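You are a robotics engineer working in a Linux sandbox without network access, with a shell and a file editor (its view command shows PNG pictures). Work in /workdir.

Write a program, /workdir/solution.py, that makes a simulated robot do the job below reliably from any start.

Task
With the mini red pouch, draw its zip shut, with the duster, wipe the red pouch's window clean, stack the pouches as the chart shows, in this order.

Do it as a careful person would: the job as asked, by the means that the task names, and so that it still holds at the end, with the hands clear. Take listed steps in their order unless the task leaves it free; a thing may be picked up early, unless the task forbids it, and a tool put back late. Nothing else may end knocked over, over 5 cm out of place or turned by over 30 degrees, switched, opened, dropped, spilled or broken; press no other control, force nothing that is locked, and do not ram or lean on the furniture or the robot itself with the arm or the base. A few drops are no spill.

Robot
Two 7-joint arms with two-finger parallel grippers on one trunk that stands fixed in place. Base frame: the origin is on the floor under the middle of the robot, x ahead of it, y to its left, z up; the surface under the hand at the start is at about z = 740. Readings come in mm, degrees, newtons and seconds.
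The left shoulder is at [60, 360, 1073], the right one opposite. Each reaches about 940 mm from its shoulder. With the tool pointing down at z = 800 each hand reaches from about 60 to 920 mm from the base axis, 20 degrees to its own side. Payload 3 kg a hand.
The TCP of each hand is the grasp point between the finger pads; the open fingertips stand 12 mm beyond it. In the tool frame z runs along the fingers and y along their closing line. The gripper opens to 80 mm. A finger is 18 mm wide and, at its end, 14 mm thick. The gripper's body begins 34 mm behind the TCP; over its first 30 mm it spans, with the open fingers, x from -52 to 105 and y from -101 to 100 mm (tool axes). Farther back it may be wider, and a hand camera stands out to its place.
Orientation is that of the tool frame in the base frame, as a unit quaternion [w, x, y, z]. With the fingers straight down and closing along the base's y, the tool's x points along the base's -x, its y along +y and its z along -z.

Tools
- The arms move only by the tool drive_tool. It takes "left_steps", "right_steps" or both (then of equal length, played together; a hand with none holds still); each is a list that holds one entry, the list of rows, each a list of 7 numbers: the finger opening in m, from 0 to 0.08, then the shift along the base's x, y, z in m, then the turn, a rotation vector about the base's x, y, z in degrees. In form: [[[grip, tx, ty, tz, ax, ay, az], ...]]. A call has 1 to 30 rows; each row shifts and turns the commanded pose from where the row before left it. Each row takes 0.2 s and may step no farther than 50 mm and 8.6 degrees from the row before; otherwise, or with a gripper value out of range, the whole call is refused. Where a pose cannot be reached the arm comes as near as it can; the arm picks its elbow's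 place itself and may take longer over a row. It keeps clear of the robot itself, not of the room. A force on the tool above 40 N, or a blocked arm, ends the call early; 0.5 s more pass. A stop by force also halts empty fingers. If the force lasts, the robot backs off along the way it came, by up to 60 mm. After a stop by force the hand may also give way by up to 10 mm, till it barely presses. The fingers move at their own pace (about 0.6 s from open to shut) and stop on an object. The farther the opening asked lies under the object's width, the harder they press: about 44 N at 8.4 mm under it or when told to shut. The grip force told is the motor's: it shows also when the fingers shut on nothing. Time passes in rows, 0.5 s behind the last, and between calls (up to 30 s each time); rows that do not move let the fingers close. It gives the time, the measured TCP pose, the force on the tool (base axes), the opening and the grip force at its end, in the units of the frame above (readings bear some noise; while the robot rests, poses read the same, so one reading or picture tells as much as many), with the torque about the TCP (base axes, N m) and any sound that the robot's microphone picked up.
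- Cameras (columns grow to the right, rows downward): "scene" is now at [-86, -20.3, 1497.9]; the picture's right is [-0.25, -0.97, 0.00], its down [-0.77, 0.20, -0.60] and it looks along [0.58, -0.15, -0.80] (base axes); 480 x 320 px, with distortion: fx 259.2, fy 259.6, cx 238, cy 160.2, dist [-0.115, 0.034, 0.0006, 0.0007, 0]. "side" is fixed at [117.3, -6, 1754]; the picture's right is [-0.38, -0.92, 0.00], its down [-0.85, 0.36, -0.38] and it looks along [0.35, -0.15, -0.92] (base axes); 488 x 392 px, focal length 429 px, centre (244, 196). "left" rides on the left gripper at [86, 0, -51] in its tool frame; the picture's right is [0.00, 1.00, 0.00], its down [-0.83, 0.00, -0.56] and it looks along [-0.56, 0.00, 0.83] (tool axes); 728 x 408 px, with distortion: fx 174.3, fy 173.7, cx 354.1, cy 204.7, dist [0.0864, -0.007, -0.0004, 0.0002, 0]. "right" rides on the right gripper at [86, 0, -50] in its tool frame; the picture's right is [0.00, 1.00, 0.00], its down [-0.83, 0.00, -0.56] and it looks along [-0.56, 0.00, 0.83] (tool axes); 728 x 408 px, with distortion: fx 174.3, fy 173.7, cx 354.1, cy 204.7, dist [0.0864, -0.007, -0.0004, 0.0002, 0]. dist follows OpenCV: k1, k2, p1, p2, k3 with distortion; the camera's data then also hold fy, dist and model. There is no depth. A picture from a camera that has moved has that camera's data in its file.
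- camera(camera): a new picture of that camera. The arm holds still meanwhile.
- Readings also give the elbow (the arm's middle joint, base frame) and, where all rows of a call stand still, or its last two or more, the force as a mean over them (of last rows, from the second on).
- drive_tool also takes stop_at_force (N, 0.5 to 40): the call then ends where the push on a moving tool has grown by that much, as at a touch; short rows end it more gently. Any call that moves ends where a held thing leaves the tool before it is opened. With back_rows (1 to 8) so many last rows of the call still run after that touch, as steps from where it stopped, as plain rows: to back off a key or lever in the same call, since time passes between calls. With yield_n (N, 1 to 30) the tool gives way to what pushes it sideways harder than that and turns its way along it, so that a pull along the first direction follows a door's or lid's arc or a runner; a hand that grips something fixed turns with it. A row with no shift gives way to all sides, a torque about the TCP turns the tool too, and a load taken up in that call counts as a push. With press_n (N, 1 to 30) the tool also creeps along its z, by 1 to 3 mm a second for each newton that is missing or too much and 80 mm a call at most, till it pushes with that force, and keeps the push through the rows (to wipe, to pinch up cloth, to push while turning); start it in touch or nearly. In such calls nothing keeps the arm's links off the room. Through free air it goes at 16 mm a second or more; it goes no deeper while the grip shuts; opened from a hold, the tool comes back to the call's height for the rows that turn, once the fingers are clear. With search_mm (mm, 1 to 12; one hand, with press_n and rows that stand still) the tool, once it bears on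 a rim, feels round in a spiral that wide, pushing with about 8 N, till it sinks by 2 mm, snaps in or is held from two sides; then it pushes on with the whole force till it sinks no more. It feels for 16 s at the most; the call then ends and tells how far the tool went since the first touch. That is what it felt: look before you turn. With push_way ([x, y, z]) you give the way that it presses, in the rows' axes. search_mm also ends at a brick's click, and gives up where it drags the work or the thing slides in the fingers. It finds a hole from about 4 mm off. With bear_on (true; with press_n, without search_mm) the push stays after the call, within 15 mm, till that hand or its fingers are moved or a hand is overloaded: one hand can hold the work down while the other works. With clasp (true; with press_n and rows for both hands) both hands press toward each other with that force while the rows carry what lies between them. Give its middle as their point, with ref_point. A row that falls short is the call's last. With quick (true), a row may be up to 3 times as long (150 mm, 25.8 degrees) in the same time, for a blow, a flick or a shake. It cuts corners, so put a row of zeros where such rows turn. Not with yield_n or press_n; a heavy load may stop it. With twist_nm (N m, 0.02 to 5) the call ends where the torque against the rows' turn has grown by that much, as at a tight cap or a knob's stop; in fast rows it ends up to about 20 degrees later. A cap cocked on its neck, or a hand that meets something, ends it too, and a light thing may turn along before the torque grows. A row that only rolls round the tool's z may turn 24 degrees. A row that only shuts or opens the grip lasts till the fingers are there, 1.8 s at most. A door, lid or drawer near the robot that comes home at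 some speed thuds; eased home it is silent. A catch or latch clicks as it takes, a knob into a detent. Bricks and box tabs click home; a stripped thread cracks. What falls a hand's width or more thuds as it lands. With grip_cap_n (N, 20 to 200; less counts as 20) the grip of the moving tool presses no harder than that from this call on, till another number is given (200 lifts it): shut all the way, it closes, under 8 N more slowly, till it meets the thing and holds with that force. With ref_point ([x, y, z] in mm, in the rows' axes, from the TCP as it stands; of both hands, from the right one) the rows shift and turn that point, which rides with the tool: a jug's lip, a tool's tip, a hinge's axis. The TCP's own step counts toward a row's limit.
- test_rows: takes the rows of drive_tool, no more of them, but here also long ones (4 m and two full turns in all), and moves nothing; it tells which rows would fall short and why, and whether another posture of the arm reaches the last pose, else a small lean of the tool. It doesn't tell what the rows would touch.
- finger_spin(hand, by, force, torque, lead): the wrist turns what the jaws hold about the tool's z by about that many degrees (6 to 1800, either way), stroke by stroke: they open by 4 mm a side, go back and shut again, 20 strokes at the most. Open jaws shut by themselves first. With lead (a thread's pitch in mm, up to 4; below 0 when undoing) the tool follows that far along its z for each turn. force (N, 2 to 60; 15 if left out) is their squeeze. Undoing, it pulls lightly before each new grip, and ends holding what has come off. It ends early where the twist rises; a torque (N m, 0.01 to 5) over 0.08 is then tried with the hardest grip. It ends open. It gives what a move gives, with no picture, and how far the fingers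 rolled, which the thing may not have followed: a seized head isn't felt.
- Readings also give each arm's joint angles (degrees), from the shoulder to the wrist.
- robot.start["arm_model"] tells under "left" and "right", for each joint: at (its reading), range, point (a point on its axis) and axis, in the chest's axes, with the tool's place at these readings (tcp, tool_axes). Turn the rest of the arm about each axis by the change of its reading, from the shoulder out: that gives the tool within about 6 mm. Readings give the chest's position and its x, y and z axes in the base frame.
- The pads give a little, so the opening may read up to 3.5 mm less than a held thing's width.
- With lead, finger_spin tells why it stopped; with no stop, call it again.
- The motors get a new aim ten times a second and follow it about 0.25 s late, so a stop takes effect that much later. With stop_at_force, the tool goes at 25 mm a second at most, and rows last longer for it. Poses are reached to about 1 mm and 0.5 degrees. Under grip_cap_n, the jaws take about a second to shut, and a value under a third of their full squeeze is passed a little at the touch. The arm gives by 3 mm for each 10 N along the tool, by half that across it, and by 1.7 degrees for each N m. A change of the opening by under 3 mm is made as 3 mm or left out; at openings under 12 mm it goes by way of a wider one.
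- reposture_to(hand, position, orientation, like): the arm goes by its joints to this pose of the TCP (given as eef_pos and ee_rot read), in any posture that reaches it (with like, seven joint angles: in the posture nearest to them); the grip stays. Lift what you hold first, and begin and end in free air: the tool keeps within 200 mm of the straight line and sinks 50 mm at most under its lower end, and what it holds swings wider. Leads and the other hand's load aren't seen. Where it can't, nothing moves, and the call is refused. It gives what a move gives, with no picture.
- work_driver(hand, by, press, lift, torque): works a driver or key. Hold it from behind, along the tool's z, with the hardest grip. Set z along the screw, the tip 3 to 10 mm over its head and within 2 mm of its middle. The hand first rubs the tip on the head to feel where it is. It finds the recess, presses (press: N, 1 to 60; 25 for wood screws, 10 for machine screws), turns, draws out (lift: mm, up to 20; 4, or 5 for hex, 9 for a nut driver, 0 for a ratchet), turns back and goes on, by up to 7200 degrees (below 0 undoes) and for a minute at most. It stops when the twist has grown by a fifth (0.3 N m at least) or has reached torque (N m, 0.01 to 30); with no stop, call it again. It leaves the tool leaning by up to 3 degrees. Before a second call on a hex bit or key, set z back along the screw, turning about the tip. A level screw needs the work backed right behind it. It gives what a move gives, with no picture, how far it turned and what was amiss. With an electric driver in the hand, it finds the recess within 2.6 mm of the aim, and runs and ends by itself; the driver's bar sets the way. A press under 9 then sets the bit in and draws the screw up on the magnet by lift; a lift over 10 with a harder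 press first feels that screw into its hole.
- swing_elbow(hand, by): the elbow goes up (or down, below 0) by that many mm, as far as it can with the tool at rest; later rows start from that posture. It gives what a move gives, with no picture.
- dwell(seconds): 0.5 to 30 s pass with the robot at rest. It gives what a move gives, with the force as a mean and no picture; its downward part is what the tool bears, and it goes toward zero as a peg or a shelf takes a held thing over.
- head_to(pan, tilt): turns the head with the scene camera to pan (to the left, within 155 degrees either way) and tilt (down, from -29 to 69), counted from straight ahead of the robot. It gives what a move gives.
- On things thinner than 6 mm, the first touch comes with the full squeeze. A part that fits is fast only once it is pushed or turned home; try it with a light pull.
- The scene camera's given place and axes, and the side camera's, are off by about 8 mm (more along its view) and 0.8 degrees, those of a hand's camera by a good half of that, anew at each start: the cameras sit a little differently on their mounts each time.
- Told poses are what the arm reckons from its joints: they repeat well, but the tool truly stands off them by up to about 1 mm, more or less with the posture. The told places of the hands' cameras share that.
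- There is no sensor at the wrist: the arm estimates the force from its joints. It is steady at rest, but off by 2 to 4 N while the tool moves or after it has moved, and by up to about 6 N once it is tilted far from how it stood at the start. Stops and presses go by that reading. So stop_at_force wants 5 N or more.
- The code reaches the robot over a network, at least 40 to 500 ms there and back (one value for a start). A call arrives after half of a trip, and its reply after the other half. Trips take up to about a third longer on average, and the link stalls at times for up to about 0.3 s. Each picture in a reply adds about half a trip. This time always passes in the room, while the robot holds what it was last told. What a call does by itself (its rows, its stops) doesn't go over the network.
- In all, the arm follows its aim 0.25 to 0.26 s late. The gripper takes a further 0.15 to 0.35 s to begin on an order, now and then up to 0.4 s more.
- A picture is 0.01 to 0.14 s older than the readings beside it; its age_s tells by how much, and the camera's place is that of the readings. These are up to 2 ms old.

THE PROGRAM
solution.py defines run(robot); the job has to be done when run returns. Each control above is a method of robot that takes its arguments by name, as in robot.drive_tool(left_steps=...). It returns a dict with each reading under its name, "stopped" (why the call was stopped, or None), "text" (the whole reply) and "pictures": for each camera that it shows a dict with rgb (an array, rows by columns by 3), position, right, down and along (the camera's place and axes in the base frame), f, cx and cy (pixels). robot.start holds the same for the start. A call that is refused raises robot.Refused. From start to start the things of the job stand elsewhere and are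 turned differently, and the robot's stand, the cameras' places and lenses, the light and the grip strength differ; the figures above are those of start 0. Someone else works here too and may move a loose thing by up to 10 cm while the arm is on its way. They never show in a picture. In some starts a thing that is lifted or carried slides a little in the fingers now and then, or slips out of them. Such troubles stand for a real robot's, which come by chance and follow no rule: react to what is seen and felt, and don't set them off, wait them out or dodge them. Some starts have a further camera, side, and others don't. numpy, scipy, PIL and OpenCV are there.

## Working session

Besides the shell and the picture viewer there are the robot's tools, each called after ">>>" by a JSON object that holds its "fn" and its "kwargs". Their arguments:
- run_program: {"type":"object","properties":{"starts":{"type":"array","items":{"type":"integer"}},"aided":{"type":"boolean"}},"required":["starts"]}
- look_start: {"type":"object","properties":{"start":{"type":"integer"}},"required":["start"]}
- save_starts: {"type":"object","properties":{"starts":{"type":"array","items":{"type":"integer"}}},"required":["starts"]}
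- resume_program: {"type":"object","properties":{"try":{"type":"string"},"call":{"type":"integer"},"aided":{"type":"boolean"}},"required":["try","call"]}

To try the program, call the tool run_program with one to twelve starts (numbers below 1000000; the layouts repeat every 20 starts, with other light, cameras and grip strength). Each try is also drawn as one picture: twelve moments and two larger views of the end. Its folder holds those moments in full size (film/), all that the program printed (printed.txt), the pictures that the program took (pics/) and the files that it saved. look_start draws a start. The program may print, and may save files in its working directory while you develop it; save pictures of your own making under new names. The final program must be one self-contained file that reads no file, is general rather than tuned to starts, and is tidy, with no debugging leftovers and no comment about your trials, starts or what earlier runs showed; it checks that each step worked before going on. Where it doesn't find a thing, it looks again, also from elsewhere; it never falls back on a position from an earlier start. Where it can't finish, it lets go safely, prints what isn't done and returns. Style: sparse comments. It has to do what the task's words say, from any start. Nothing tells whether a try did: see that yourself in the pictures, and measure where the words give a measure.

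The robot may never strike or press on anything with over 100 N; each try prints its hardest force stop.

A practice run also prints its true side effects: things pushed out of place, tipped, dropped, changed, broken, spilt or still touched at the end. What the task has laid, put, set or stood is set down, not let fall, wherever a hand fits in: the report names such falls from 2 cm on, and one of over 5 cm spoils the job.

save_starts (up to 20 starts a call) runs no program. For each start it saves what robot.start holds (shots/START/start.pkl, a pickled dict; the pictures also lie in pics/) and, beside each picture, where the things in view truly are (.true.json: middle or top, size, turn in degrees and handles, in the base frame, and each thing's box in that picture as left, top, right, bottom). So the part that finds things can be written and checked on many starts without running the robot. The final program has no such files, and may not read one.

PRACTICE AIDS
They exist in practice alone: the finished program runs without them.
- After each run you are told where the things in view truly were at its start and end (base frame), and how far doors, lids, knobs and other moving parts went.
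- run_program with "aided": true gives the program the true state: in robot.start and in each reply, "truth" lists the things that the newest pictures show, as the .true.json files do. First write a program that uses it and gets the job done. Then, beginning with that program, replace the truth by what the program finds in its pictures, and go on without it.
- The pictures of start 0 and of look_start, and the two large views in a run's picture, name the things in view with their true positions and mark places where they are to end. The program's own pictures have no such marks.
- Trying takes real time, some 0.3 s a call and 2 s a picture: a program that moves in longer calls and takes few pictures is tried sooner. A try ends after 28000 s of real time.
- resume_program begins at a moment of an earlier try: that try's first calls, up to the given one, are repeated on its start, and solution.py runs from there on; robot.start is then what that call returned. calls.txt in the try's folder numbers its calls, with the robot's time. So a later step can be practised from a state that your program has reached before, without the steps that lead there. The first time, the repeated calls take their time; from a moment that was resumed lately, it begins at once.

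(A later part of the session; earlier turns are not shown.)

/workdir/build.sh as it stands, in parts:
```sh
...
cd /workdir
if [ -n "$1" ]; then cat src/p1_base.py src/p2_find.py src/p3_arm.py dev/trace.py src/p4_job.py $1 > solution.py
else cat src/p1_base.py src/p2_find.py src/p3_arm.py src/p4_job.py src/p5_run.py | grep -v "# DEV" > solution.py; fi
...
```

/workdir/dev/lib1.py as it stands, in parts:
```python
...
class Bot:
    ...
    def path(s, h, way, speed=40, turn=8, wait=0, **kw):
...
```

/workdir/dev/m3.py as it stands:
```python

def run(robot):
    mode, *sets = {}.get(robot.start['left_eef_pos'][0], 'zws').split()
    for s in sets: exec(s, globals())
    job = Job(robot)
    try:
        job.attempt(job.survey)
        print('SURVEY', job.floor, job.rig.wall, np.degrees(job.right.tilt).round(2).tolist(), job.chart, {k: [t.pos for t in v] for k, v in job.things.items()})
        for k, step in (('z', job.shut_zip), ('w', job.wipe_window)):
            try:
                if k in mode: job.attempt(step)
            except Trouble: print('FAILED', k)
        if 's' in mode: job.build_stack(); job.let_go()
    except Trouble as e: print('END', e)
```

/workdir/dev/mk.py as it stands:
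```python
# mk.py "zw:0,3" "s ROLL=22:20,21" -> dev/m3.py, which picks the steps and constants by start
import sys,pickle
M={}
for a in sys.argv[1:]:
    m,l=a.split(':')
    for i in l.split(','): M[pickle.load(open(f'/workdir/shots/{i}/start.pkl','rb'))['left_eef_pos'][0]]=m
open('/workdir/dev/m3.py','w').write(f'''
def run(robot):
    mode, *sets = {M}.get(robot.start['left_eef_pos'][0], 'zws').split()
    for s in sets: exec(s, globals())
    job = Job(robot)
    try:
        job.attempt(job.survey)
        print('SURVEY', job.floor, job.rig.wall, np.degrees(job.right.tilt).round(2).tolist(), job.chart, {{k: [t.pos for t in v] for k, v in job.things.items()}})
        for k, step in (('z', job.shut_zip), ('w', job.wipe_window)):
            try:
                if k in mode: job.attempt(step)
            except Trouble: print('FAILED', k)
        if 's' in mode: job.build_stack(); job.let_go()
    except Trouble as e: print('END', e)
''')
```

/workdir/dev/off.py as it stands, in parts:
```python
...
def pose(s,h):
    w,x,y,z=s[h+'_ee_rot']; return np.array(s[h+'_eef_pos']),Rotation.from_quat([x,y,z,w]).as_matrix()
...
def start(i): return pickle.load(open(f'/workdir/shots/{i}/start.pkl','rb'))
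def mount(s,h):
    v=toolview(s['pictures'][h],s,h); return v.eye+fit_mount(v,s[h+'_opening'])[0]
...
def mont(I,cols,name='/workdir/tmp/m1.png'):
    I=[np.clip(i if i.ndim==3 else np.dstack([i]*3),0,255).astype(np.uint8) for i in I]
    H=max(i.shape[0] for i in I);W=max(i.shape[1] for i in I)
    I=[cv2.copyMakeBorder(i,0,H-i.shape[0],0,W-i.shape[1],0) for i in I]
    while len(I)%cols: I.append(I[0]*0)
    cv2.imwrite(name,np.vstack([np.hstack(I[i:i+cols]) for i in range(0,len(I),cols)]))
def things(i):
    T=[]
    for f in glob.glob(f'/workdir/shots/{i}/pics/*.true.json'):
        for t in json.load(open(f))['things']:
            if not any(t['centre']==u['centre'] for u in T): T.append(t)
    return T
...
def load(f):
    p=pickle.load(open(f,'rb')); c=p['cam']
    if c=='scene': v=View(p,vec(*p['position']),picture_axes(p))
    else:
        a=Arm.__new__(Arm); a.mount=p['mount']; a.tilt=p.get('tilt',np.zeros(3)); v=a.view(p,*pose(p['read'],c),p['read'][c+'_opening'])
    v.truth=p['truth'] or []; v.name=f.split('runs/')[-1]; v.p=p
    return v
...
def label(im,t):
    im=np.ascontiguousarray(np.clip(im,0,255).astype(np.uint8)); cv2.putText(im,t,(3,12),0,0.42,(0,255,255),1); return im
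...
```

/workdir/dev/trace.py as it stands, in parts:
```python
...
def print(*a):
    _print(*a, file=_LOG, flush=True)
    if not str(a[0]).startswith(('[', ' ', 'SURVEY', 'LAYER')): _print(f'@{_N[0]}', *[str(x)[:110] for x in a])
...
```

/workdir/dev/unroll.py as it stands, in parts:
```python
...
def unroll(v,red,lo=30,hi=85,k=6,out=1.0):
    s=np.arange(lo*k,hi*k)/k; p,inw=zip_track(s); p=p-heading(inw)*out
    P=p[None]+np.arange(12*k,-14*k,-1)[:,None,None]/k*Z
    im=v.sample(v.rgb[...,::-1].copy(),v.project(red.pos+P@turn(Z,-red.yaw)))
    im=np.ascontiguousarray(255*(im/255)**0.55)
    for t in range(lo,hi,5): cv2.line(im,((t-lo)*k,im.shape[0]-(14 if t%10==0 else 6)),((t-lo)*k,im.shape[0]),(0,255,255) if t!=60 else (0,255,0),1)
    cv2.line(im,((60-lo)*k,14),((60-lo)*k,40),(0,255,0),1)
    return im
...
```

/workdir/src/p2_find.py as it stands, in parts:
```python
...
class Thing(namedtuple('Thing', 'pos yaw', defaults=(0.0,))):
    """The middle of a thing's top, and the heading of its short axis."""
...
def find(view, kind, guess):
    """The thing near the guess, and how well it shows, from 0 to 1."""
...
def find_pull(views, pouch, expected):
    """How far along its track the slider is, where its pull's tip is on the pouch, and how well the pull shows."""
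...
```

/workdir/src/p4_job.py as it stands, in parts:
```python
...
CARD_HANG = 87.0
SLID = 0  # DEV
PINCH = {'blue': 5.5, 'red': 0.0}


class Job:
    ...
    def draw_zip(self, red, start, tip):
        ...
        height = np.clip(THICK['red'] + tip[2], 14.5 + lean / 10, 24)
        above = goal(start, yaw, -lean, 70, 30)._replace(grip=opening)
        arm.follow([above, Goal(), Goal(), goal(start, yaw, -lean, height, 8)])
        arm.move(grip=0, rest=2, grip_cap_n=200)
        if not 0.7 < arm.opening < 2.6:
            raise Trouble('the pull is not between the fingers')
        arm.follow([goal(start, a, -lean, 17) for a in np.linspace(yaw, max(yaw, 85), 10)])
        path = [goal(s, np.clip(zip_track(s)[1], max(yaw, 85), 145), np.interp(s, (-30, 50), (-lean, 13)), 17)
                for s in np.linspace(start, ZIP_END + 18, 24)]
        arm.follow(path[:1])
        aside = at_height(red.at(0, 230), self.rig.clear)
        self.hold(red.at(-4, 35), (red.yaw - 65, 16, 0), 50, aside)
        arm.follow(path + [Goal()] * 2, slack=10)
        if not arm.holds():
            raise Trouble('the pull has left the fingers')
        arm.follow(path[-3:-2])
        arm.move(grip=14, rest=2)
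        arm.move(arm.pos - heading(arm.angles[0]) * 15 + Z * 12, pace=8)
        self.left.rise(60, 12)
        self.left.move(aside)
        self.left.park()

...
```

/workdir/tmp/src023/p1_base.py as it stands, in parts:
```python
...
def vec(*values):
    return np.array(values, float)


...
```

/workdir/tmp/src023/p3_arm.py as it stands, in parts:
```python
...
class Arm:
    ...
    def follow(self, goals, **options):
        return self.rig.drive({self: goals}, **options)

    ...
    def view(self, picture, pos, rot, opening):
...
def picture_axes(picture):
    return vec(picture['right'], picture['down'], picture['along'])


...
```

View /workdir/tmp/m1.png

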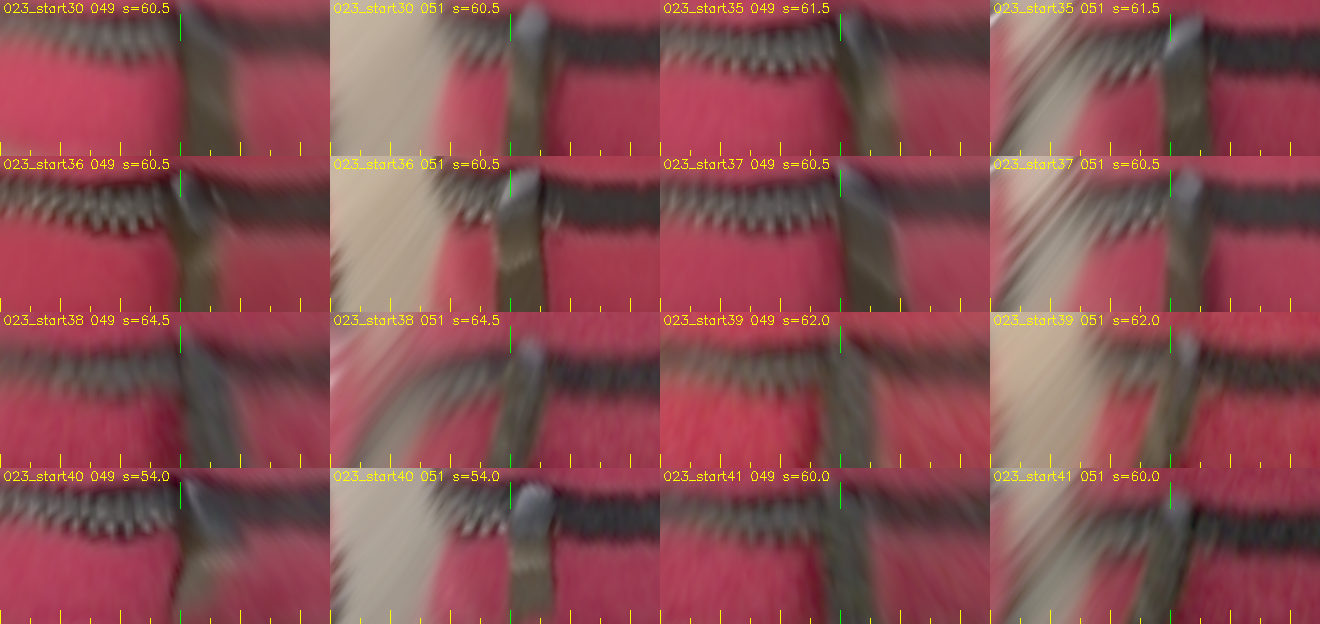

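>>> {"fn": "save_starts", "kwargs": {"starts": [42,43,44,46,47,48,49,51,53,60]}}

```text
shots/42: start.pkl, pics/000_scene.true.json, pics/000_right.true.json, pics/000_left.true.json, pics/000_side.true.json
shots/43: start.pkl, pics/000_scene.true.json, pics/000_right.true.json, pics/000_left.true.json, pics/000_side.true.json
shots/44: start.pkl, pics/000_scene.true.json, pics/000_right.true.json, pics/000_left.true.json, pics/000_side.true.json
shots/46: start.pkl, pics/000_scene.true.json, pics/000_right.true.json, pics/000_left.true.json, pics/000_side.true.json
shots/47: start.pkl, pics/000_scene.true.json, pics/000_right.true.json, pics/000_left.true.json, pics/000_side.true.json
shots/48: start.pkl, pics/000_scene.true.json, pics/000_right.true.json, pics/000_left.true.json, pics/000_side.true.json
shots/49: start.pkl, pics/000_scene.true.json, pics/000_right.true.json, pics/000_left.true.json, pics/000_side.true.json
shots/51: start.pkl, pics/000_scene.true.json, pics/000_right.true.json, pics/000_left.true.json, pics/000_side.true.json
shots/53: start.pkl, pics/000_scene.true.json, pics/000_right.true.json, pics/000_left.true.json, pics/000_side.true.json
shots/60: start.pkl, pics/000_scene.true.json, pics/000_right.true.json, pics/000_left.true.json, pics/000_side.true.json
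```

```bash
cd /workdir && cat > dev/unroll2.py <<'E'
# unrolled zip ends from the plain pictures of a clean run (needs shots/START)
__name__='x'; exec(open('/workdir/dev/unroll.py').read())
def views(run,s):
    st=start(s); p0=st['pictures']['right']; t0,R0=pose(st,'right')
    A=picture_axes(p0)@R0; e=(p0['position']-t0)@R0
    arm=Arm.__new__(Arm); arm.mount=mount(st,'right'); arm.tilt=np.zeros(3)
    def shot(f):
        p=json.load(open(f[:-3]+'json')); p['rgb']=cv2.imread(f)[...,::-1]
        R=Rotation.from_matrix(picture_axes(p).T@A).as_matrix(); return p,vec(*p['position'])-R@e,R,80
    return arm,shot
if len(sys.argv)>2:
  I=[]; run=sys.argv[1]
  for s in map(int,sys.argv[2:]):
    F=sorted(glob.glob(f'/workdir/runs/{run}_start{s}/pics/*.png')); F=[f for f in F if int(f.split('/')[-1][:3])>10]
    R=F[:next(i for i,f in enumerate(F) if 'left' in f)]
    arm,shot=views(run,s)
    c=[t for t in things(s) if 'red' in t['name']][0]['centre']
    red,q=find(arm.view(*shot(R[6])),'red',Thing(vec(c[0]+5,c[1],785)))
    V=[arm.view(*shot(f)) for f in R[7:9]]; o=find_pull(V,red,60.)
    print(s,red,round(q,2),o)
    for v,f in zip(V,R[7:9]): I.append(label(unroll(v,red),f'{s} {os.path.basename(f)[:3]} s={o[0]}'))
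  mont(I,4,'/workdir/tmp/m1.png')
E
sleep 5; python dev/unroll2.py 024 42 43 44 46 47 48 49 51 53 60
```

```text
42 Thing(pos=array([ 524.38, -140.88,  785.  ]), yaw=np.float64(2.25)) 0.92 (np.float64(57.5), array([ 64.82, -41.32, -28.9 ]), 0.4251275778348957)
43 Thing(pos=array([ 421.25, -190.5 ,  785.  ]), yaw=np.float64(2.0)) 0.93 (np.float64(52.5), array([ 58.98, -50.49, -35.88]), 0.577309176325798)
44 Thing(pos=array([571.62, -88.5 , 785.  ]), yaw=np.float64(3.75)) 0.95 (np.float64(50.0), array([ 60.32, -54.1 , -35.33]), 0.5993457308837346)
46 Thing(pos=array([476.62, -42.  , 785.  ]), yaw=np.float64(3.75)) 0.94 (np.float64(59.5), array([ 71.46, -46.94,  -0.7 ]), 0.4581515453755855)
47 Thing(pos=array([ 469., -142.,  785.]), yaw=np.float64(1.0)) 0.92 (np.float64(63.0), array([ 61.52, -69.11, -36.92]), 0.4345162479687344)
48 Thing(pos=array([373.5 , -90.12, 785.  ]), yaw=np.float64(2.5)) 0.94 (np.float64(59.5), array([ 54.88, -55.1 , -42.13]), 0.6567145226124141)
49 Thing(pos=array([568.88, -43.5 , 785.  ]), yaw=np.float64(-0.25)) 0.93 (np.float64(58.5), array([ 64.12, -47.75, -36.41]), 0.5922583890746214)
51 Thing(pos=array([ 516.62, -193.5 ,  785.  ]), yaw=np.float64(-0.5)) 0.93 (np.float64(62.5), array([ 63.  , -63.72, -39.17]), 0.4879039393066965)
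53 Thing(pos=array([ 473.88, -138.5 ,  785.  ]), yaw=np.float64(4.0)) 0.84 (np.float64(52.0), array([ 59.72, -51.67, -35.88]), 0.598528727889061)
60 Thing(pos=array([ 374.75, -141.25,  785.  ]), yaw=np.float64(3.25)) 0.95 (np.float64(56.0), array([ 64.31, -43.88, -30.3 ]), 0.3797061194532684)
```

View /workdir/tmp/m1.png

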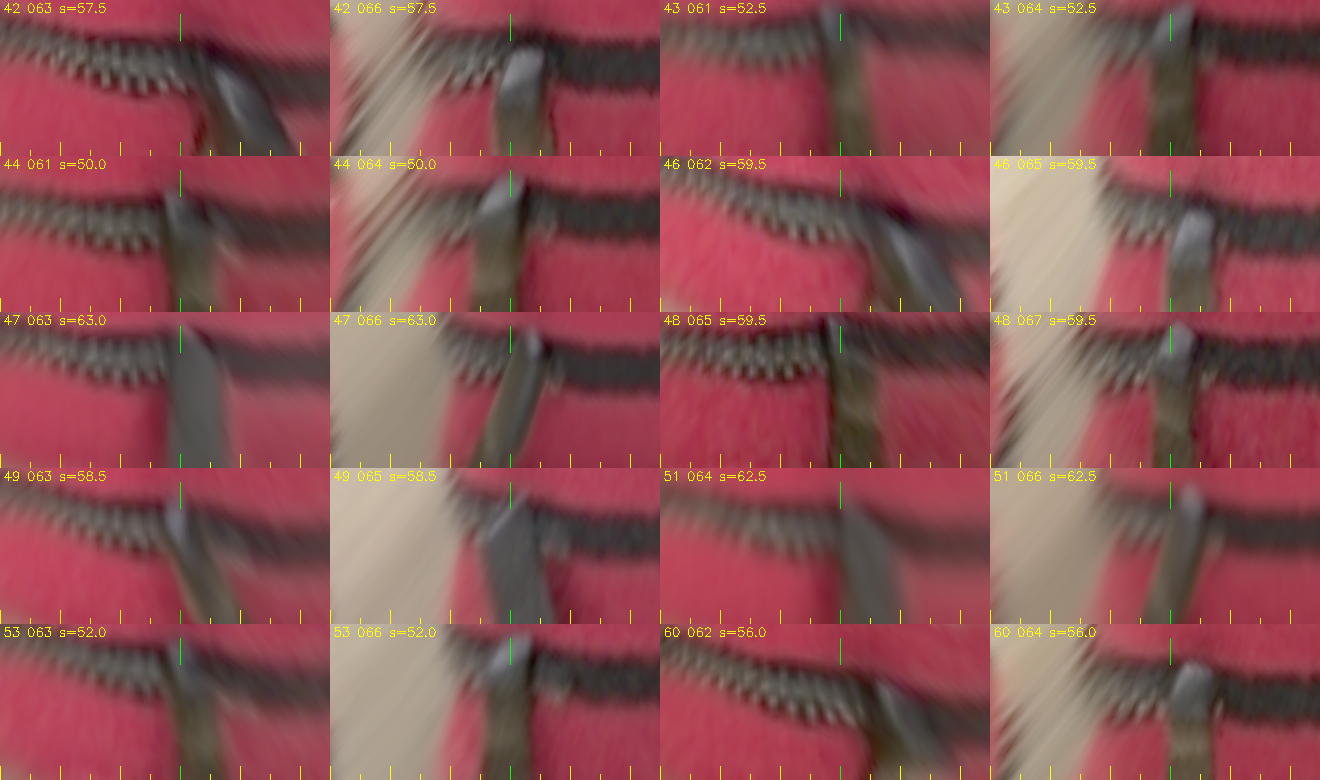

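```bash
cd /workdir && cp -r src tmp/src024 && python - <<'E'
p='src/p4_job.py'; s=open(p).read()
s=s.replace("        arm.follow(path[-3:-2])\n","")
s=s.replace("ZIP_END + 18, 24)","ZIP_END + OVER, 24)").replace("SLID = 0  # DEV\n","SLID = 0  # DEV\nOVER = 18\n")
open(p,'w').write(s)
E
python dev/mk.py "z:42,43,44,47,48,49,51,53" "z OVER=24:4,9,13,7" && ./build.sh dev/m3.py && python dev/mock.py 4 | grep -E 'mock time|Error|line |END|FAILED|!!'
```

```text
mock time 85.9000000000004 pictures 13
```

>>> {"fn": "run_program", "kwargs": {"starts": [42,43,44,47,48,49,51,53,4,9,13,7], "aided": true}}

```text
start 42: the program ran to its end; ended at 100 s after 50 calls; force stops 0; side effects: none; picture: runs/026_start42/film.png
truly, at the start (base frame, mm): mini red pouch middle [517.0, -142.0, 768.0]; duster middle [520.0, -370.0, 751.0], its own corners [[569.0, -422.0, 750.0], [570.0, -317.0, 750.0], [471.0, -318.0, 750.0], [470.0, -422.0, 750.0]], 100% lying open; packing card middle [675.0, -393.0, 804.0], turned 0.0 degrees; packing card middle [675.0, -429.0, 804.0], turned 0.0 degrees; packing card middle [675.0, -465.0, 804.0], turned 0.0 degrees; packing card middle [675.0, -501.0, 804.0], turned 0.0 degrees; mini blue pouch middle [530.0, 128.0, 761.0]; mini blue pouch middle [695.0, 153.0, 761.0]; mini blue pouch middle [695.0, -34.0, 761.0]; white stacking plate middle [690.0, -245.0, 753.0], turned -90.0 degrees; pouch batch board middle [605.0, -140.0, 755.0], turned -90.0 degrees
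truly, at the end (base frame, mm): mini red pouch middle [519.0, -143.0, 767.0]; duster middle [520.0, -370.0, 751.0], its own corners [[569.0, -422.0, 750.0], [570.0, -317.0, 750.0], [471.0, -318.0, 750.0], [470.0, -422.0, 750.0]], 100% lying open; packing card middle [675.0, -395.0, 804.0], turned 0.0 degrees; packing card middle [675.0, -431.0, 804.0], turned 0.0 degrees; packing card middle [675.0, -467.0, 804.0], turned 0.0 degrees; packing card middle [675.0, -503.0, 804.0], turned 0.0 degrees; mini blue pouch middle [530.0, 128.0, 761.0]; mini blue pouch middle [695.0, 153.0, 761.0]; mini blue pouch middle [695.0, -34.0, 761.0]; white stacking plate middle [690.0, -245.0, 753.0], turned -90.0 degrees; pouch batch board middle [605.0, -140.0, 755.0], turned -90.0 degrees
truly, parts that move: door lever turns from 0 (shut) to 40 (open) degrees: -0 at the start, -0 to -0 on the way, -0 at the end

start 43: the program ran to its end; ended at 124 s after 78 calls; force stops 0; side effects: none; picture: runs/026_start43/film.png
truly, at the start (base frame, mm): mini red pouch middle [417.0, -192.0, 768.0]; duster middle [420.0, -420.0, 751.0], its own corners [[469.0, -472.0, 750.0], [470.0, -367.0, 750.0], [371.0, -368.0, 750.0], [370.0, -472.0, 750.0]], 100% lying open; packing card middle [575.0, -444.0, 804.0], turned 0.0 degrees; packing card middle [575.0, -480.0, 804.0], turned 0.0 degrees; packing card middle [575.0, -516.0, 804.0], turned 0.0 degrees; packing card middle [575.0, -552.0, 804.0], turned 0.0 degrees; mini blue pouch middle [430.0, 78.0, 761.0]; mini blue pouch middle [595.0, 103.0, 761.0]; mini blue pouch middle [595.0, -84.0, 761.0]; white stacking plate middle [602.0, -316.0, 753.0], turned -164.0 degrees; pouch batch board middle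 [505.0, -190.0, 755.0], turned -90.0 degrees
truly, at the end (base frame, mm): mini red pouch middle [419.0, -190.0, 767.0]; duster middle [420.0, -420.0, 751.0], its own corners [[469.0, -472.0, 750.0], [470.0, -367.0, 750.0], [371.0, -368.0, 750.0], [370.0, -472.0, 750.0]], 100% lying open; packing card middle [575.0, -445.0, 804.0], turned 0.0 degrees; packing card middle [575.0, -481.0, 804.0], turned 0.0 degrees; packing card middle [575.0, -517.0, 804.0], turned 0.0 degrees; packing card middle [575.0, -553.0, 804.0], turned 0.0 degrees; mini blue pouch middle [430.0, 78.0, 761.0]; mini blue pouch middle [595.0, 103.0, 761.0]; mini blue pouch middle [595.0, -84.0, 761.0]; white stacking plate middle [602.0, -316.0, 753.0], turned -164.0 degrees; pouch batch board middle [505.0, -190.0, 755.0], turned -90.0 degrees; door lever middle [772.0, 462.0, 1021.0], turned to -0.0 degrees (shut 0.0, open 40.0); door middle [772.0, 750.0, 999.0], turned to 0.0 degrees (shut 0.0, open 100.0)
truly, parts that move: door turns from 0 (shut) to 100 (open) degrees: 0 at the start, 0 to 0 on the way, 0 at the end; door lever turns from 0 (shut) to 40 (open) degrees: -0 at the start, -0 to -0 on the way, -0 at the end
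@50 shut_zip: the slider is not at its end
@64 shut_zip: the pull is not between the fingers

start 44: the program ran to its end; ended at 90 s after 50 calls; force stops 0; side effects: none; picture: runs/026_start44/film.png
truly, at the start (base frame, mm): mini red pouch middle [567.0, -92.0, 768.0]; duster middle [570.0, -320.0, 751.0], its own corners [[619.0, -372.0, 750.0], [620.0, -267.0, 750.0], [521.0, -268.0, 750.0], [520.0, -372.0, 750.0]], 100% lying open; packing card middle [725.0, -343.0, 804.0], turned 0.0 degrees; packing card middle [725.0, -379.0, 804.0], turned 0.0 degrees; packing card middle [725.0, -415.0, 804.0], turned 0.0 degrees; packing card middle [725.0, -451.0, 804.0], turned 0.0 degrees; mini blue pouch middle [580.0, 178.0, 761.0]; mini blue pouch middle [745.0, 203.0, 761.0]; mini blue pouch middle [745.0, 16.0, 761.0]; white stacking plate middle [740.0, -195.0, 753.0], turned -90.0 degrees; pouch batch board middle [655.0, -90.0, 755.0], turned -90.0 degrees
truly, at the end (base frame, mm): mini red pouch middle [573.0, -88.0, 768.0]; duster middle [570.0, -320.0, 751.0], its own corners [[619.0, -372.0, 750.0], [620.0, -267.0, 750.0], [521.0, -268.0, 750.0], [520.0, -372.0, 750.0]], 100% lying open; packing card middle [725.0, -345.0, 804.0], turned 0.0 degrees; packing card middle [725.0, -381.0, 804.0], turned 0.0 degrees; packing card middle [725.0, -417.0, 804.0], turned 0.0 degrees; packing card middle [725.0, -453.0, 804.0], turned 0.0 degrees; mini blue pouch middle [580.0, 178.0, 761.0]; mini blue pouch middle [745.0, 203.0, 761.0]; mini blue pouch middle [745.0, 17.0, 761.0]; white stacking plate middle [740.0, -195.0, 753.0], turned -90.0 degrees; pouch batch board middle [655.0, -90.0, 755.0], turned -90.0 degrees
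truly, parts that move: door lever turns from 0 (shut) to 40 (open) degrees: -0 at the start, -0 to -0 on the way, -0 at the end

start 47: the program ran to its end; ended at 102 s after 50 calls; force stops 0; side effects: none; picture: runs/026_start47/film.png
truly, at the start (base frame, mm): mini red pouch middle [467.0, -142.0, 768.0]; duster middle [470.0, -370.0, 751.0], its own corners [[519.0, -422.0, 750.0], [520.0, -317.0, 750.0], [421.0, -318.0, 750.0], [420.0, -422.0, 750.0]], 100% lying open; packing card middle [625.0, -393.0, 804.0], turned 0.0 degrees; packing card middle [625.0, -429.0, 804.0], turned 0.0 degrees; packing card middle [625.0, -465.0, 804.0], turned 0.0 degrees; packing card middle [625.0, -501.0, 804.0], turned 0.0 degrees; mini blue pouch middle [480.0, 128.0, 761.0]; mini blue pouch middle [645.0, 153.0, 761.0]; mini blue pouch middle [645.0, -34.0, 761.0]; white stacking plate middle [628.0, -239.0, 753.0], turned -80.0 degrees; pouch batch board middle [555.0, -140.0, 755.0], turned -90.0 degrees
truly, at the end (base frame, mm): mini red pouch middle [472.0, -141.0, 768.0]; duster middle [470.0, -370.0, 751.0], its own corners [[519.0, -422.0, 750.0], [520.0, -317.0, 750.0], [421.0, -318.0, 750.0], [420.0, -422.0, 750.0]], 100% lying open; packing card middle [625.0, -395.0, 804.0], turned 0.0 degrees; packing card middle [625.0, -431.0, 804.0], turned 0.0 degrees; packing card middle [625.0, -467.0, 804.0], turned 0.0 degrees; packing card middle [625.0, -503.0, 804.0], turned 0.0 degrees; mini blue pouch middle [480.0, 128.0, 761.0]; mini blue pouch middle [645.0, 153.0, 761.0]; mini blue pouch middle [645.0, -34.0, 761.0]; white stacking plate middle [628.0, -239.0, 753.0], turned -81.0 degrees; pouch batch board middle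 [555.0, -140.0, 755.0], turned -90.0 degrees; door lever middle [822.0, 512.0, 1021.0], turned to -0.0 degrees (shut 0.0, open 40.0)
truly, parts that move: door lever turns from 0 (shut) to 40 (open) degrees: -0 at the start, -0 to -0 on the way, -0 at the end

start 48: the program ran to its end; ended at 113 s after 50 calls; force stops 0; side effects: none; picture: runs/026_start48/film.png
truly, at the start (base frame, mm): mini red pouch middle [367.0, -92.0, 768.0]; duster middle [370.0, -320.0, 751.0], its own corners [[419.0, -372.0, 750.0], [420.0, -268.0, 750.0], [321.0, -268.0, 750.0], [320.0, -372.0, 750.0]], 100% lying open; packing card middle [525.0, -344.0, 804.0], turned 0.0 degrees; packing card middle [525.0, -380.0, 804.0], turned 0.0 degrees; packing card middle [525.0, -416.0, 804.0], turned 0.0 degrees; packing card middle [525.0, -452.0, 804.0], turned 0.0 degrees; mini blue pouch middle [380.0, 178.0, 761.0]; mini blue pouch middle [545.0, 203.0, 761.0]; mini blue pouch middle [545.0, 16.0, 761.0]; white stacking plate middle [556.0, -199.0, 753.0], turned 45.0 degrees; pouch batch board middle [455.0, -90.0, 755.0], turned -90.0 degrees
truly, at the end (base frame, mm): mini red pouch middle [373.0, -91.0, 767.0]; duster middle [370.0, -320.0, 751.0], its own corners [[419.0, -372.0, 750.0], [420.0, -268.0, 750.0], [321.0, -268.0, 750.0], [320.0, -372.0, 750.0]], 100% lying open; packing card middle [525.0, -345.0, 804.0], turned 0.0 degrees; packing card middle [525.0, -381.0, 804.0], turned 0.0 degrees; packing card middle [525.0, -417.0, 804.0], turned 0.0 degrees; packing card middle [525.0, -453.0, 804.0], turned 0.0 degrees; mini blue pouch middle [380.0, 178.0, 761.0]; mini blue pouch middle [545.0, 203.0, 761.0]; mini blue pouch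 middle [545.0, 16.0, 761.0]; white stacking plate middle [556.0, -199.0, 753.0], turned 45.0 degrees; pouch batch board middle [455.0, -90.0, 755.0], turned -90.0 degrees; door lever middle [722.0, 561.0, 1021.0], turned to -0.0 degrees (shut 0.0, open 40.0); door middle [722.0, 850.0, 999.0], turned to 0.0 degrees (shut 0.0, open 100.0)
truly, parts that move: door lever turns from 0 (shut) to 40 (open) degrees: -0 at the start, -0 to -0 on the way, -0 at the end; door turns from 0 (shut) to 100 (open) degrees: 0 at the start, 0 to 0 on the way, 0 at the end

start 49: the program ran to its end; ended at 100 s after 50 calls; force stops 0; side effects: none; picture: runs/026_start49/film.png
truly, at the start (base frame, mm): mini red pouch middle [567.0, -42.0, 768.0]; duster middle [570.0, -270.0, 751.0], its own corners [[619.0, -322.0, 750.0], [620.0, -218.0, 750.0], [521.0, -218.0, 750.0], [520.0, -322.0, 750.0]], 100% lying open; packing card middle [725.0, -294.0, 804.0], turned 0.0 degrees; packing card middle [725.0, -330.0, 804.0], turned 0.0 degrees; packing card middle [725.0, -366.0, 804.0], turned 0.0 degrees; packing card middle [725.0, -402.0, 804.0], turned 0.0 degrees; mini blue pouch middle [580.0, 228.0, 761.0]; mini blue pouch middle [745.0, 253.0, 761.0]; mini blue pouch middle [745.0, 66.0, 761.0]; white stacking plate middle [740.0, -145.0, 753.0], turned -90.0 degrees; pouch batch board middle [655.0, -40.0, 755.0], turned -90.0 degrees
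truly, at the end (base frame, mm): mini red pouch middle [569.0, -44.0, 767.0]; duster middle [570.0, -270.0, 751.0], its own corners [[619.0, -322.0, 750.0], [620.0, -218.0, 750.0], [521.0, -218.0, 750.0], [520.0, -322.0, 750.0]], 100% lying open; packing card middle [725.0, -295.0, 804.0], turned 0.0 degrees; packing card middle [725.0, -331.0, 804.0], turned 0.0 degrees; packing card middle [725.0, -367.0, 804.0], turned 0.0 degrees; packing card middle [725.0, -403.0, 804.0], turned 0.0 degrees; mini blue pouch middle [580.0, 228.0, 761.0]; mini blue pouch middle [745.0, 253.0, 761.0]; mini blue pouch middle [745.0, 66.0, 761.0]; white stacking plate middle [740.0, -145.0, 753.0], turned -90.0 degrees; pouch batch board middle [655.0, -40.0, 755.0], turned -90.0 degrees
truly, parts that move: door lever turns from 0 (shut) to 40 (open) degrees: -0 at the start, -0 to -0 on the way, -0 at the end

start 51: the program ran to its end; ended at 111 s after 50 calls; force stops 0; side effects: none; picture: runs/026_start51/film.png
truly, at the start (base frame, mm): mini red pouch middle [517.0, -192.0, 768.0]; duster middle [520.0, -420.0, 751.0], its own corners [[569.0, -472.0, 750.0], [570.0, -367.0, 750.0], [471.0, -368.0, 750.0], [470.0, -472.0, 750.0]], 100% lying open; packing card middle [675.0, -443.0, 804.0], turned 0.0 degrees; packing card middle [675.0, -479.0, 804.0], turned 0.0 degrees; packing card middle [675.0, -515.0, 804.0], turned 0.0 degrees; packing card middle [675.0, -551.0, 804.0], turned 0.0 degrees; mini blue pouch middle [530.0, 78.0, 761.0]; mini blue pouch middle [695.0, 103.0, 761.0]; mini blue pouch middle [695.0, -84.0, 761.0]; white stacking plate middle [690.0, -295.0, 753.0], turned -90.0 degrees; pouch batch board middle [605.0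, -190.0, 755.0], turned -90.0 degrees
truly, at the end (base frame, mm): mini red pouch middle [522.0, -193.0, 768.0]; duster middle [520.0, -420.0, 751.0], its own corners [[569.0, -472.0, 750.0], [570.0, -367.0, 750.0], [471.0, -368.0, 750.0], [470.0, -472.0, 750.0]], 100% lying open; packing card middle [675.0, -445.0, 804.0], turned 0.0 degrees; packing card middle [675.0, -481.0, 804.0], turned 0.0 degrees; packing card middle [675.0, -517.0, 804.0], turned 0.0 degrees; packing card middle [675.0, -553.0, 804.0], turned 0.0 degrees; mini blue pouch middle [530.0, 78.0, 761.0]; mini blue pouch middle [695.0, 103.0, 761.0]; mini blue pouch middle [695.0, -84.0, 761.0]; white stacking plate middle [690.0, -295.0, 753.0], turned -90.0 degrees; pouch batch board middle [605.0, -190.0, 755.0], turned -90.0 degrees
truly, parts that move: door lever turns from 0 (shut) to 40 (open) degrees: -0 at the start, -0 to -0 on the way, -0 at the end

start 53: the program ran to its end; ended at 92 s after 50 calls; force stops 0; side effects: none; picture: runs/026_start53/film.png
truly, at the start (base frame, mm): mini red pouch middle [467.0, -142.0, 768.0]; duster middle [470.0, -370.0, 751.0], its own corners [[519.0, -422.0, 750.0], [520.0, -317.0, 750.0], [421.0, -318.0, 750.0], [420.0, -422.0, 750.0]], 100% lying open; packing card middle [625.0, -393.0, 804.0], turned 0.0 degrees; packing card middle [625.0, -429.0, 804.0], turned 0.0 degrees; packing card middle [625.0, -465.0, 804.0], turned 0.0 degrees; packing card middle [625.0, -501.0, 804.0], turned 0.0 degrees; mini blue pouch middle [480.0, 128.0, 761.0]; mini blue pouch middle [645.0, 153.0, 761.0]; mini blue pouch middle [645.0, -34.0, 761.0]; white stacking plate middle [640.0, -245.0, 753.0], turned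 -90.0 degrees; pouch batch board middle [555.0, -140.0, 755.0], turned -90.0 degrees
truly, at the end (base frame, mm): mini red pouch middle [472.0, -141.0, 768.0]; duster middle [470.0, -370.0, 751.0], its own corners [[519.0, -422.0, 750.0], [520.0, -317.0, 750.0], [421.0, -318.0, 750.0], [420.0, -422.0, 750.0]], 100% lying open; packing card middle [625.0, -395.0, 804.0], turned 0.0 degrees; packing card middle [625.0, -431.0, 804.0], turned 0.0 degrees; packing card middle [625.0, -467.0, 804.0], turned 0.0 degrees; packing card middle [625.0, -503.0, 804.0], turned 0.0 degrees; mini blue pouch middle [480.0, 128.0, 761.0]; mini blue pouch middle [645.0, 153.0, 761.0]; mini blue pouch middle [645.0, -34.0, 761.0]; white stacking plate middle [640.0, -245.0, 753.0], turned -90.0 degrees; pouch batch board middle [555.0, -140.0, 755.0], turned -90.0 degrees; door lever middle [822.0, 512.0, 1021.0], turned to -0.0 degrees (shut 0.0, open 40.0)
truly, parts that move: door lever turns from 0 (shut) to 40 (open) degrees: -0 at the start, -0 to -0 on the way, -0 at the end

start 4: the program ran to its end; ended at 92 s after 50 calls; force stops 0; side effects: none; picture: runs/026_start4/film.png
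truly, at the start (base frame, mm): mini red pouch middle [567.0, -92.0, 768.0]; duster middle [570.0, -320.0, 751.0], its own corners [[619.0, -372.0, 750.0], [620.0, -268.0, 750.0], [521.0, -268.0, 750.0], [520.0, -372.0, 750.0]], 100% lying open; packing card middle [725.0, -344.0, 804.0], turned 0.0 degrees; packing card middle [725.0, -380.0, 804.0], turned 0.0 degrees; packing card middle [725.0, -416.0, 804.0], turned 0.0 degrees; packing card middle [725.0, -452.0, 804.0], turned 0.0 degrees; mini blue pouch middle [580.0, 178.0, 761.0]; mini blue pouch middle [745.0, 203.0, 761.0]; mini blue pouch middle [745.0, 16.0, 761.0]; white stacking plate middle [740.0, -195.0, 753.0], turned -90.0 degrees; pouch batch board middle [655.0, -90.0, 755.0], turned -90.0 degrees
truly, at the end (base frame, mm): mini red pouch middle [573.0, -91.0, 767.0]; duster middle [570.0, -320.0, 751.0], its own corners [[619.0, -372.0, 750.0], [620.0, -268.0, 750.0], [521.0, -268.0, 750.0], [520.0, -372.0, 750.0]], 100% lying open; packing card middle [725.0, -345.0, 804.0], turned 0.0 degrees; packing card middle [725.0, -381.0, 804.0], turned 0.0 degrees; packing card middle [725.0, -417.0, 804.0], turned 0.0 degrees; packing card middle [725.0, -453.0, 804.0], turned 0.0 degrees; mini blue pouch middle [580.0, 178.0, 761.0]; mini blue pouch middle [745.0, 203.0, 761.0]; mini blue pouch middle [745.0, 16.0, 761.0]; white stacking plate middle [740.0, -195.0, 753.0], turned -90.0 degrees; pouch batch board middle [655.0, -90.0, 755.0], turned -90.0 degrees
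truly, parts that move: door lever turns from 0 (shut) to 40 (open) degrees: -0 at the start, -0 to -0 on the way, -0 at the end

start 9: the program ran to its end; ended at 97 s after 50 calls; force stops 0; side effects: none; picture: runs/026_start9/film.png
truly, at the start (base frame, mm): mini red pouch middle [567.0, -42.0, 768.0]; duster middle [570.0, -270.0, 751.0], its own corners [[619.0, -322.0, 750.0], [620.0, -217.0, 750.0], [521.0, -218.0, 750.0], [520.0, -322.0, 750.0]], 100% lying open; packing card middle [725.0, -293.0, 804.0], turned 0.0 degrees; packing card middle [725.0, -329.0, 804.0], turned 0.0 degrees; packing card middle [725.0, -365.0, 804.0], turned 0.0 degrees; packing card middle [725.0, -401.0, 804.0], turned 0.0 degrees; mini blue pouch middle [580.0, 228.0, 761.0]; mini blue pouch middle [745.0, 253.0, 761.0]; mini blue pouch middle [745.0, 66.0, 761.0]; white stacking plate middle [740.0, -145.0, 753.0], turned -90.0 degrees; pouch batch board middle [655.0, -40.0, 755.0], turned -90.0 degrees
truly, at the end (base frame, mm): mini red pouch middle [574.0, -39.0, 768.0]; duster middle [570.0, -270.0, 751.0], its own corners [[619.0, -322.0, 750.0], [620.0, -217.0, 750.0], [521.0, -217.0, 750.0], [520.0, -322.0, 750.0]], 100% lying open; packing card middle [725.0, -295.0, 804.0], turned 0.0 degrees; packing card middle [725.0, -331.0, 804.0], turned 0.0 degrees; packing card middle [725.0, -367.0, 804.0], turned 0.0 degrees; packing card middle [725.0, -403.0, 804.0], turned 0.0 degrees; mini blue pouch middle [580.0, 228.0, 761.0]; mini blue pouch middle [745.0, 253.0, 761.0]; mini blue pouch middle [745.0, 67.0, 761.0]; white stacking plate middle [740.0, -145.0, 753.0], turned -90.0 degrees; pouch batch board middle [655.0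, -40.0, 755.0], turned -90.0 degrees
truly, parts that move: door lever turns from 0 (shut) to 40 (open) degrees: -0 at the start, -0 to -0 on the way, -0 at the end

start 13: the program ran to its end; ended at 88 s after 50 calls; force stops 0; side effects: none; picture: runs/026_start13/film.png
truly, at the start (base frame, mm): mini red pouch middle [467.0, -142.0, 768.0]; duster middle [470.0, -370.0, 751.0], its own corners [[519.0, -422.0, 750.0], [520.0, -317.0, 750.0], [421.0, -318.0, 750.0], [420.0, -422.0, 750.0]], 100% lying open; packing card middle [625.0, -393.0, 804.0], turned 0.0 degrees; packing card middle [625.0, -429.0, 804.0], turned 0.0 degrees; packing card middle [625.0, -465.0, 804.0], turned 0.0 degrees; packing card middle [625.0, -501.0, 804.0], turned 0.0 degrees; mini blue pouch middle [480.0, 128.0, 761.0]; mini blue pouch middle [645.0, 153.0, 761.0]; mini blue pouch middle [645.0, -34.0, 761.0]; white stacking plate middle [640.0, -245.0, 753.0], turned -90.0 degrees; pouch batch board middle [555.0, -140.0, 755.0], turned -90.0 degrees
truly, at the end (base frame, mm): mini red pouch middle [474.0, -140.0, 768.0]; duster middle [470.0, -370.0, 751.0], its own corners [[519.0, -422.0, 750.0], [520.0, -317.0, 750.0], [421.0, -318.0, 750.0], [420.0, -422.0, 750.0]], 100% lying open; packing card middle [625.0, -395.0, 804.0], turned 0.0 degrees; packing card middle [625.0, -431.0, 804.0], turned 0.0 degrees; packing card middle [625.0, -467.0, 804.0], turned 0.0 degrees; packing card middle [625.0, -503.0, 804.0], turned 0.0 degrees; mini blue pouch middle [480.0, 128.0, 761.0]; mini blue pouch middle [645.0, 153.0, 761.0]; mini blue pouch middle [645.0, -34.0, 761.0]; white stacking plate middle [640.0, -245.0, 753.0], turned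 -90.0 degrees; pouch batch board middle [555.0, -140.0, 755.0], turned -90.0 degrees; door lever middle [822.0, 512.0, 1021.0], turned to -0.0 degrees (shut 0.0, open 40.0)
truly, parts that move: door lever turns from 0 (shut) to 40 (open) degrees: -0 at the start, -0 to -0 on the way, -0 at the end

start 7: the program ran to its end; ended at 96 s after 50 calls; force stops 0; side effects: none; picture: runs/026_start7/film.png
truly, at the start (base frame, mm): mini red pouch middle [467.0, -142.0, 768.0]; duster middle [470.0, -370.0, 751.0], its own corners [[519.0, -422.0, 750.0], [520.0, -317.0, 750.0], [421.0, -318.0, 750.0], [420.0, -422.0, 750.0]], 100% lying open; packing card middle [625.0, -393.0, 804.0], turned 0.0 degrees; packing card middle [625.0, -429.0, 804.0], turned 0.0 degrees; packing card middle [625.0, -465.0, 804.0], turned 0.0 degrees; packing card middle [625.0, -501.0, 804.0], turned 0.0 degrees; mini blue pouch middle [480.0, 128.0, 761.0]; mini blue pouch middle [645.0, 153.0, 761.0]; mini blue pouch middle [645.0, -34.0, 761.0]; white stacking plate middle [628.0, -239.0, 753.0], turned -80.0 degrees; pouch batch board middle [555.0, -140.0, 755.0], turned -90.0 degrees
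truly, at the end (base frame, mm): mini red pouch middle [471.0, -139.0, 768.0]; duster middle [470.0, -370.0, 751.0], its own corners [[519.0, -422.0, 750.0], [520.0, -317.0, 750.0], [421.0, -318.0, 750.0], [420.0, -422.0, 750.0]], 100% lying open; packing card middle [625.0, -395.0, 804.0], turned 0.0 degrees; packing card middle [625.0, -431.0, 804.0], turned 0.0 degrees; packing card middle [625.0, -467.0, 804.0], turned 0.0 degrees; packing card middle [625.0, -503.0, 804.0], turned 0.0 degrees; mini blue pouch middle [480.0, 128.0, 761.0]; mini blue pouch middle [645.0, 153.0, 761.0]; mini blue pouch middle [645.0, -34.0, 761.0]; white stacking plate middle [628.0, -239.0, 753.0], turned -81.0 degrees; pouch batch board middle [555.0, -140.0, 755.0], turned -90.0 degrees; door lever middle [822.0, 512.0, 1021.0], turned to -0.0 degrees (shut 0.0, open 40.0)
truly, parts that move: door lever turns from 0 (shut) to 40 (open) degrees: -0 at the start, -0 to -0 on the way, -0 at the end
```

```bash
cd /workdir && python dev/unroll.py '025_*'
```

```text
Traceback (most recent call last):
  File "/workdir/dev/unroll.py", line 28, in <module>
    mont(I,4,'/workdir/tmp/m1.png')
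    ~~~~^^^^^^^^^^^^^^^^^^^^^^^^^^^
  File "<string>", line 19, in mont
ValueError: max() iterable argument is empty
```

View /workdir/tmp/m1.png

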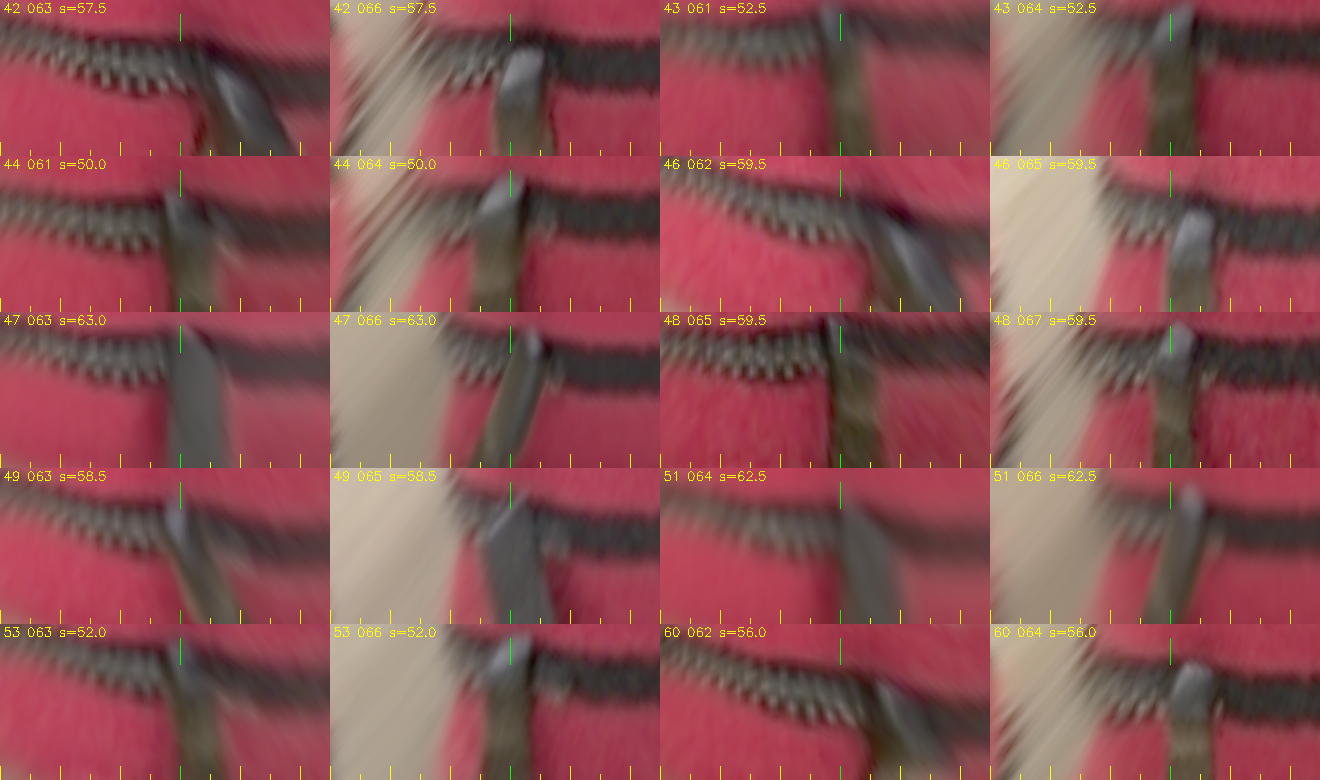

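```bash
cd /workdir && python dev/unroll.py '026_*'; for s in 4 7 9 13 42 43 44 47 48 49 51 53; do echo $s $(grep -E "^\[36\]" runs/026_start$s/trace.txt | sed -E 's/ q=\[.*\]//; s/.*draw_zip//') $(grep find_pull runs/026_start$s/trace.txt | sed -n 2p | cut -c17-70); done
```

```text
4 r [ 638.3 -136.9 766.7] a=[144 13 0] e=2.7 F=[ 2.8 -4.4 0.5] o=1.3 g=43.8 ((55.0), ([ 62.9, -43.6, -29.6]), 0.5453830478446824)
7 r [ 538.6 -184.8 772.8] a=[145 13 0] e=1.8 F=[ 3.8 -5. 0.2] o=1.2 g=39.1 ((62.5), ([ 74.9, -46.4, -2.8]), 0.5718998536467552)
9 r [638.8 -85.6 766.6] a=[144 13 0] e=2.8 F=[ 1.2 -5.8 0.8] o=1.1 g=35.0 ((54.5), ([ 58.9, -48.8, -36.4]), 0.5603508555463381)
13 r [ 537.5 -185.1 766.1] a=[145 13 0] e=2.0 F=[ 2.3 -7.2 -1.4] o=1.4 g=33.4 ((56.0), ([ 61.8, -42.3, -30.3]), 0.394277386367321)
42 r [ 587.9 -191. 766.9] a=[144 13 0] e=1.9 F=[ 0.4 -6.7 1.3] o=1.6 g=26.6 ((62.0), ([ 64.6, -59.4, -39.6]), 0.47413679877757076
43 r [ 488. -241.8 766.8] a=[146 13 0] e=2.6 F=[ 2.4 -8.5 1.1] o=0.8 g=39.6 ((50.0), ([ 64.2, -53.4, -31.7]), 0.7140005444442588)
44 r [ 637.9 -142.2 766.8] a=[144 13 0] e=3.2 F=[ 1.7 -4. 2.4] o=1.4 g=25.2 ((52.5), ([ 56.3, -54.4, -39.2]), 0.6217397344963891)
47 r [ 538.4 -191.5 772.5] a=[145 13 0] e=2.0 F=[ 1.9 -5. -1.2] o=1.4 g=30.7 ((60.5), ([ 74.2, -46.3, -4.3]), 0.5613275678562266)
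48 r [ 437.6 -140.7 765.7] a=[145 13 0] e=1.5 F=[-0.3 -5.9 -0.1] o=1.4 g=27.1 ((64.5), ([ 73.1, -58.8, -32.9]), 0.7513727966884705)
49 r [638.1 -93.2 766.2] a=[144 13 0] e=2.7 F=[ 2.8 -6. -0.4] o=1.4 g=35.9 ((58.5), ([ 65.4, -54.7, -38.3]), 0.551567777371799)
51 r [ 587.7 -242.2 766.7] a=[144 13 0] e=2.6 F=[ 2.2 -8.7 2.2] o=1.4 g=36.2 ((53.5), ([ 62.4, -46.8, -31.7]), 0.5629553103021213)
53 r [ 538.5 -192.6 767.1] a=[144 13 0] e=2.5 F=[ 3. -5.6 0.8] o=1.6 g=25.8 ((57.5), ([ 56.1, -55.5, -41.6]), 0.6008567775466612)
```

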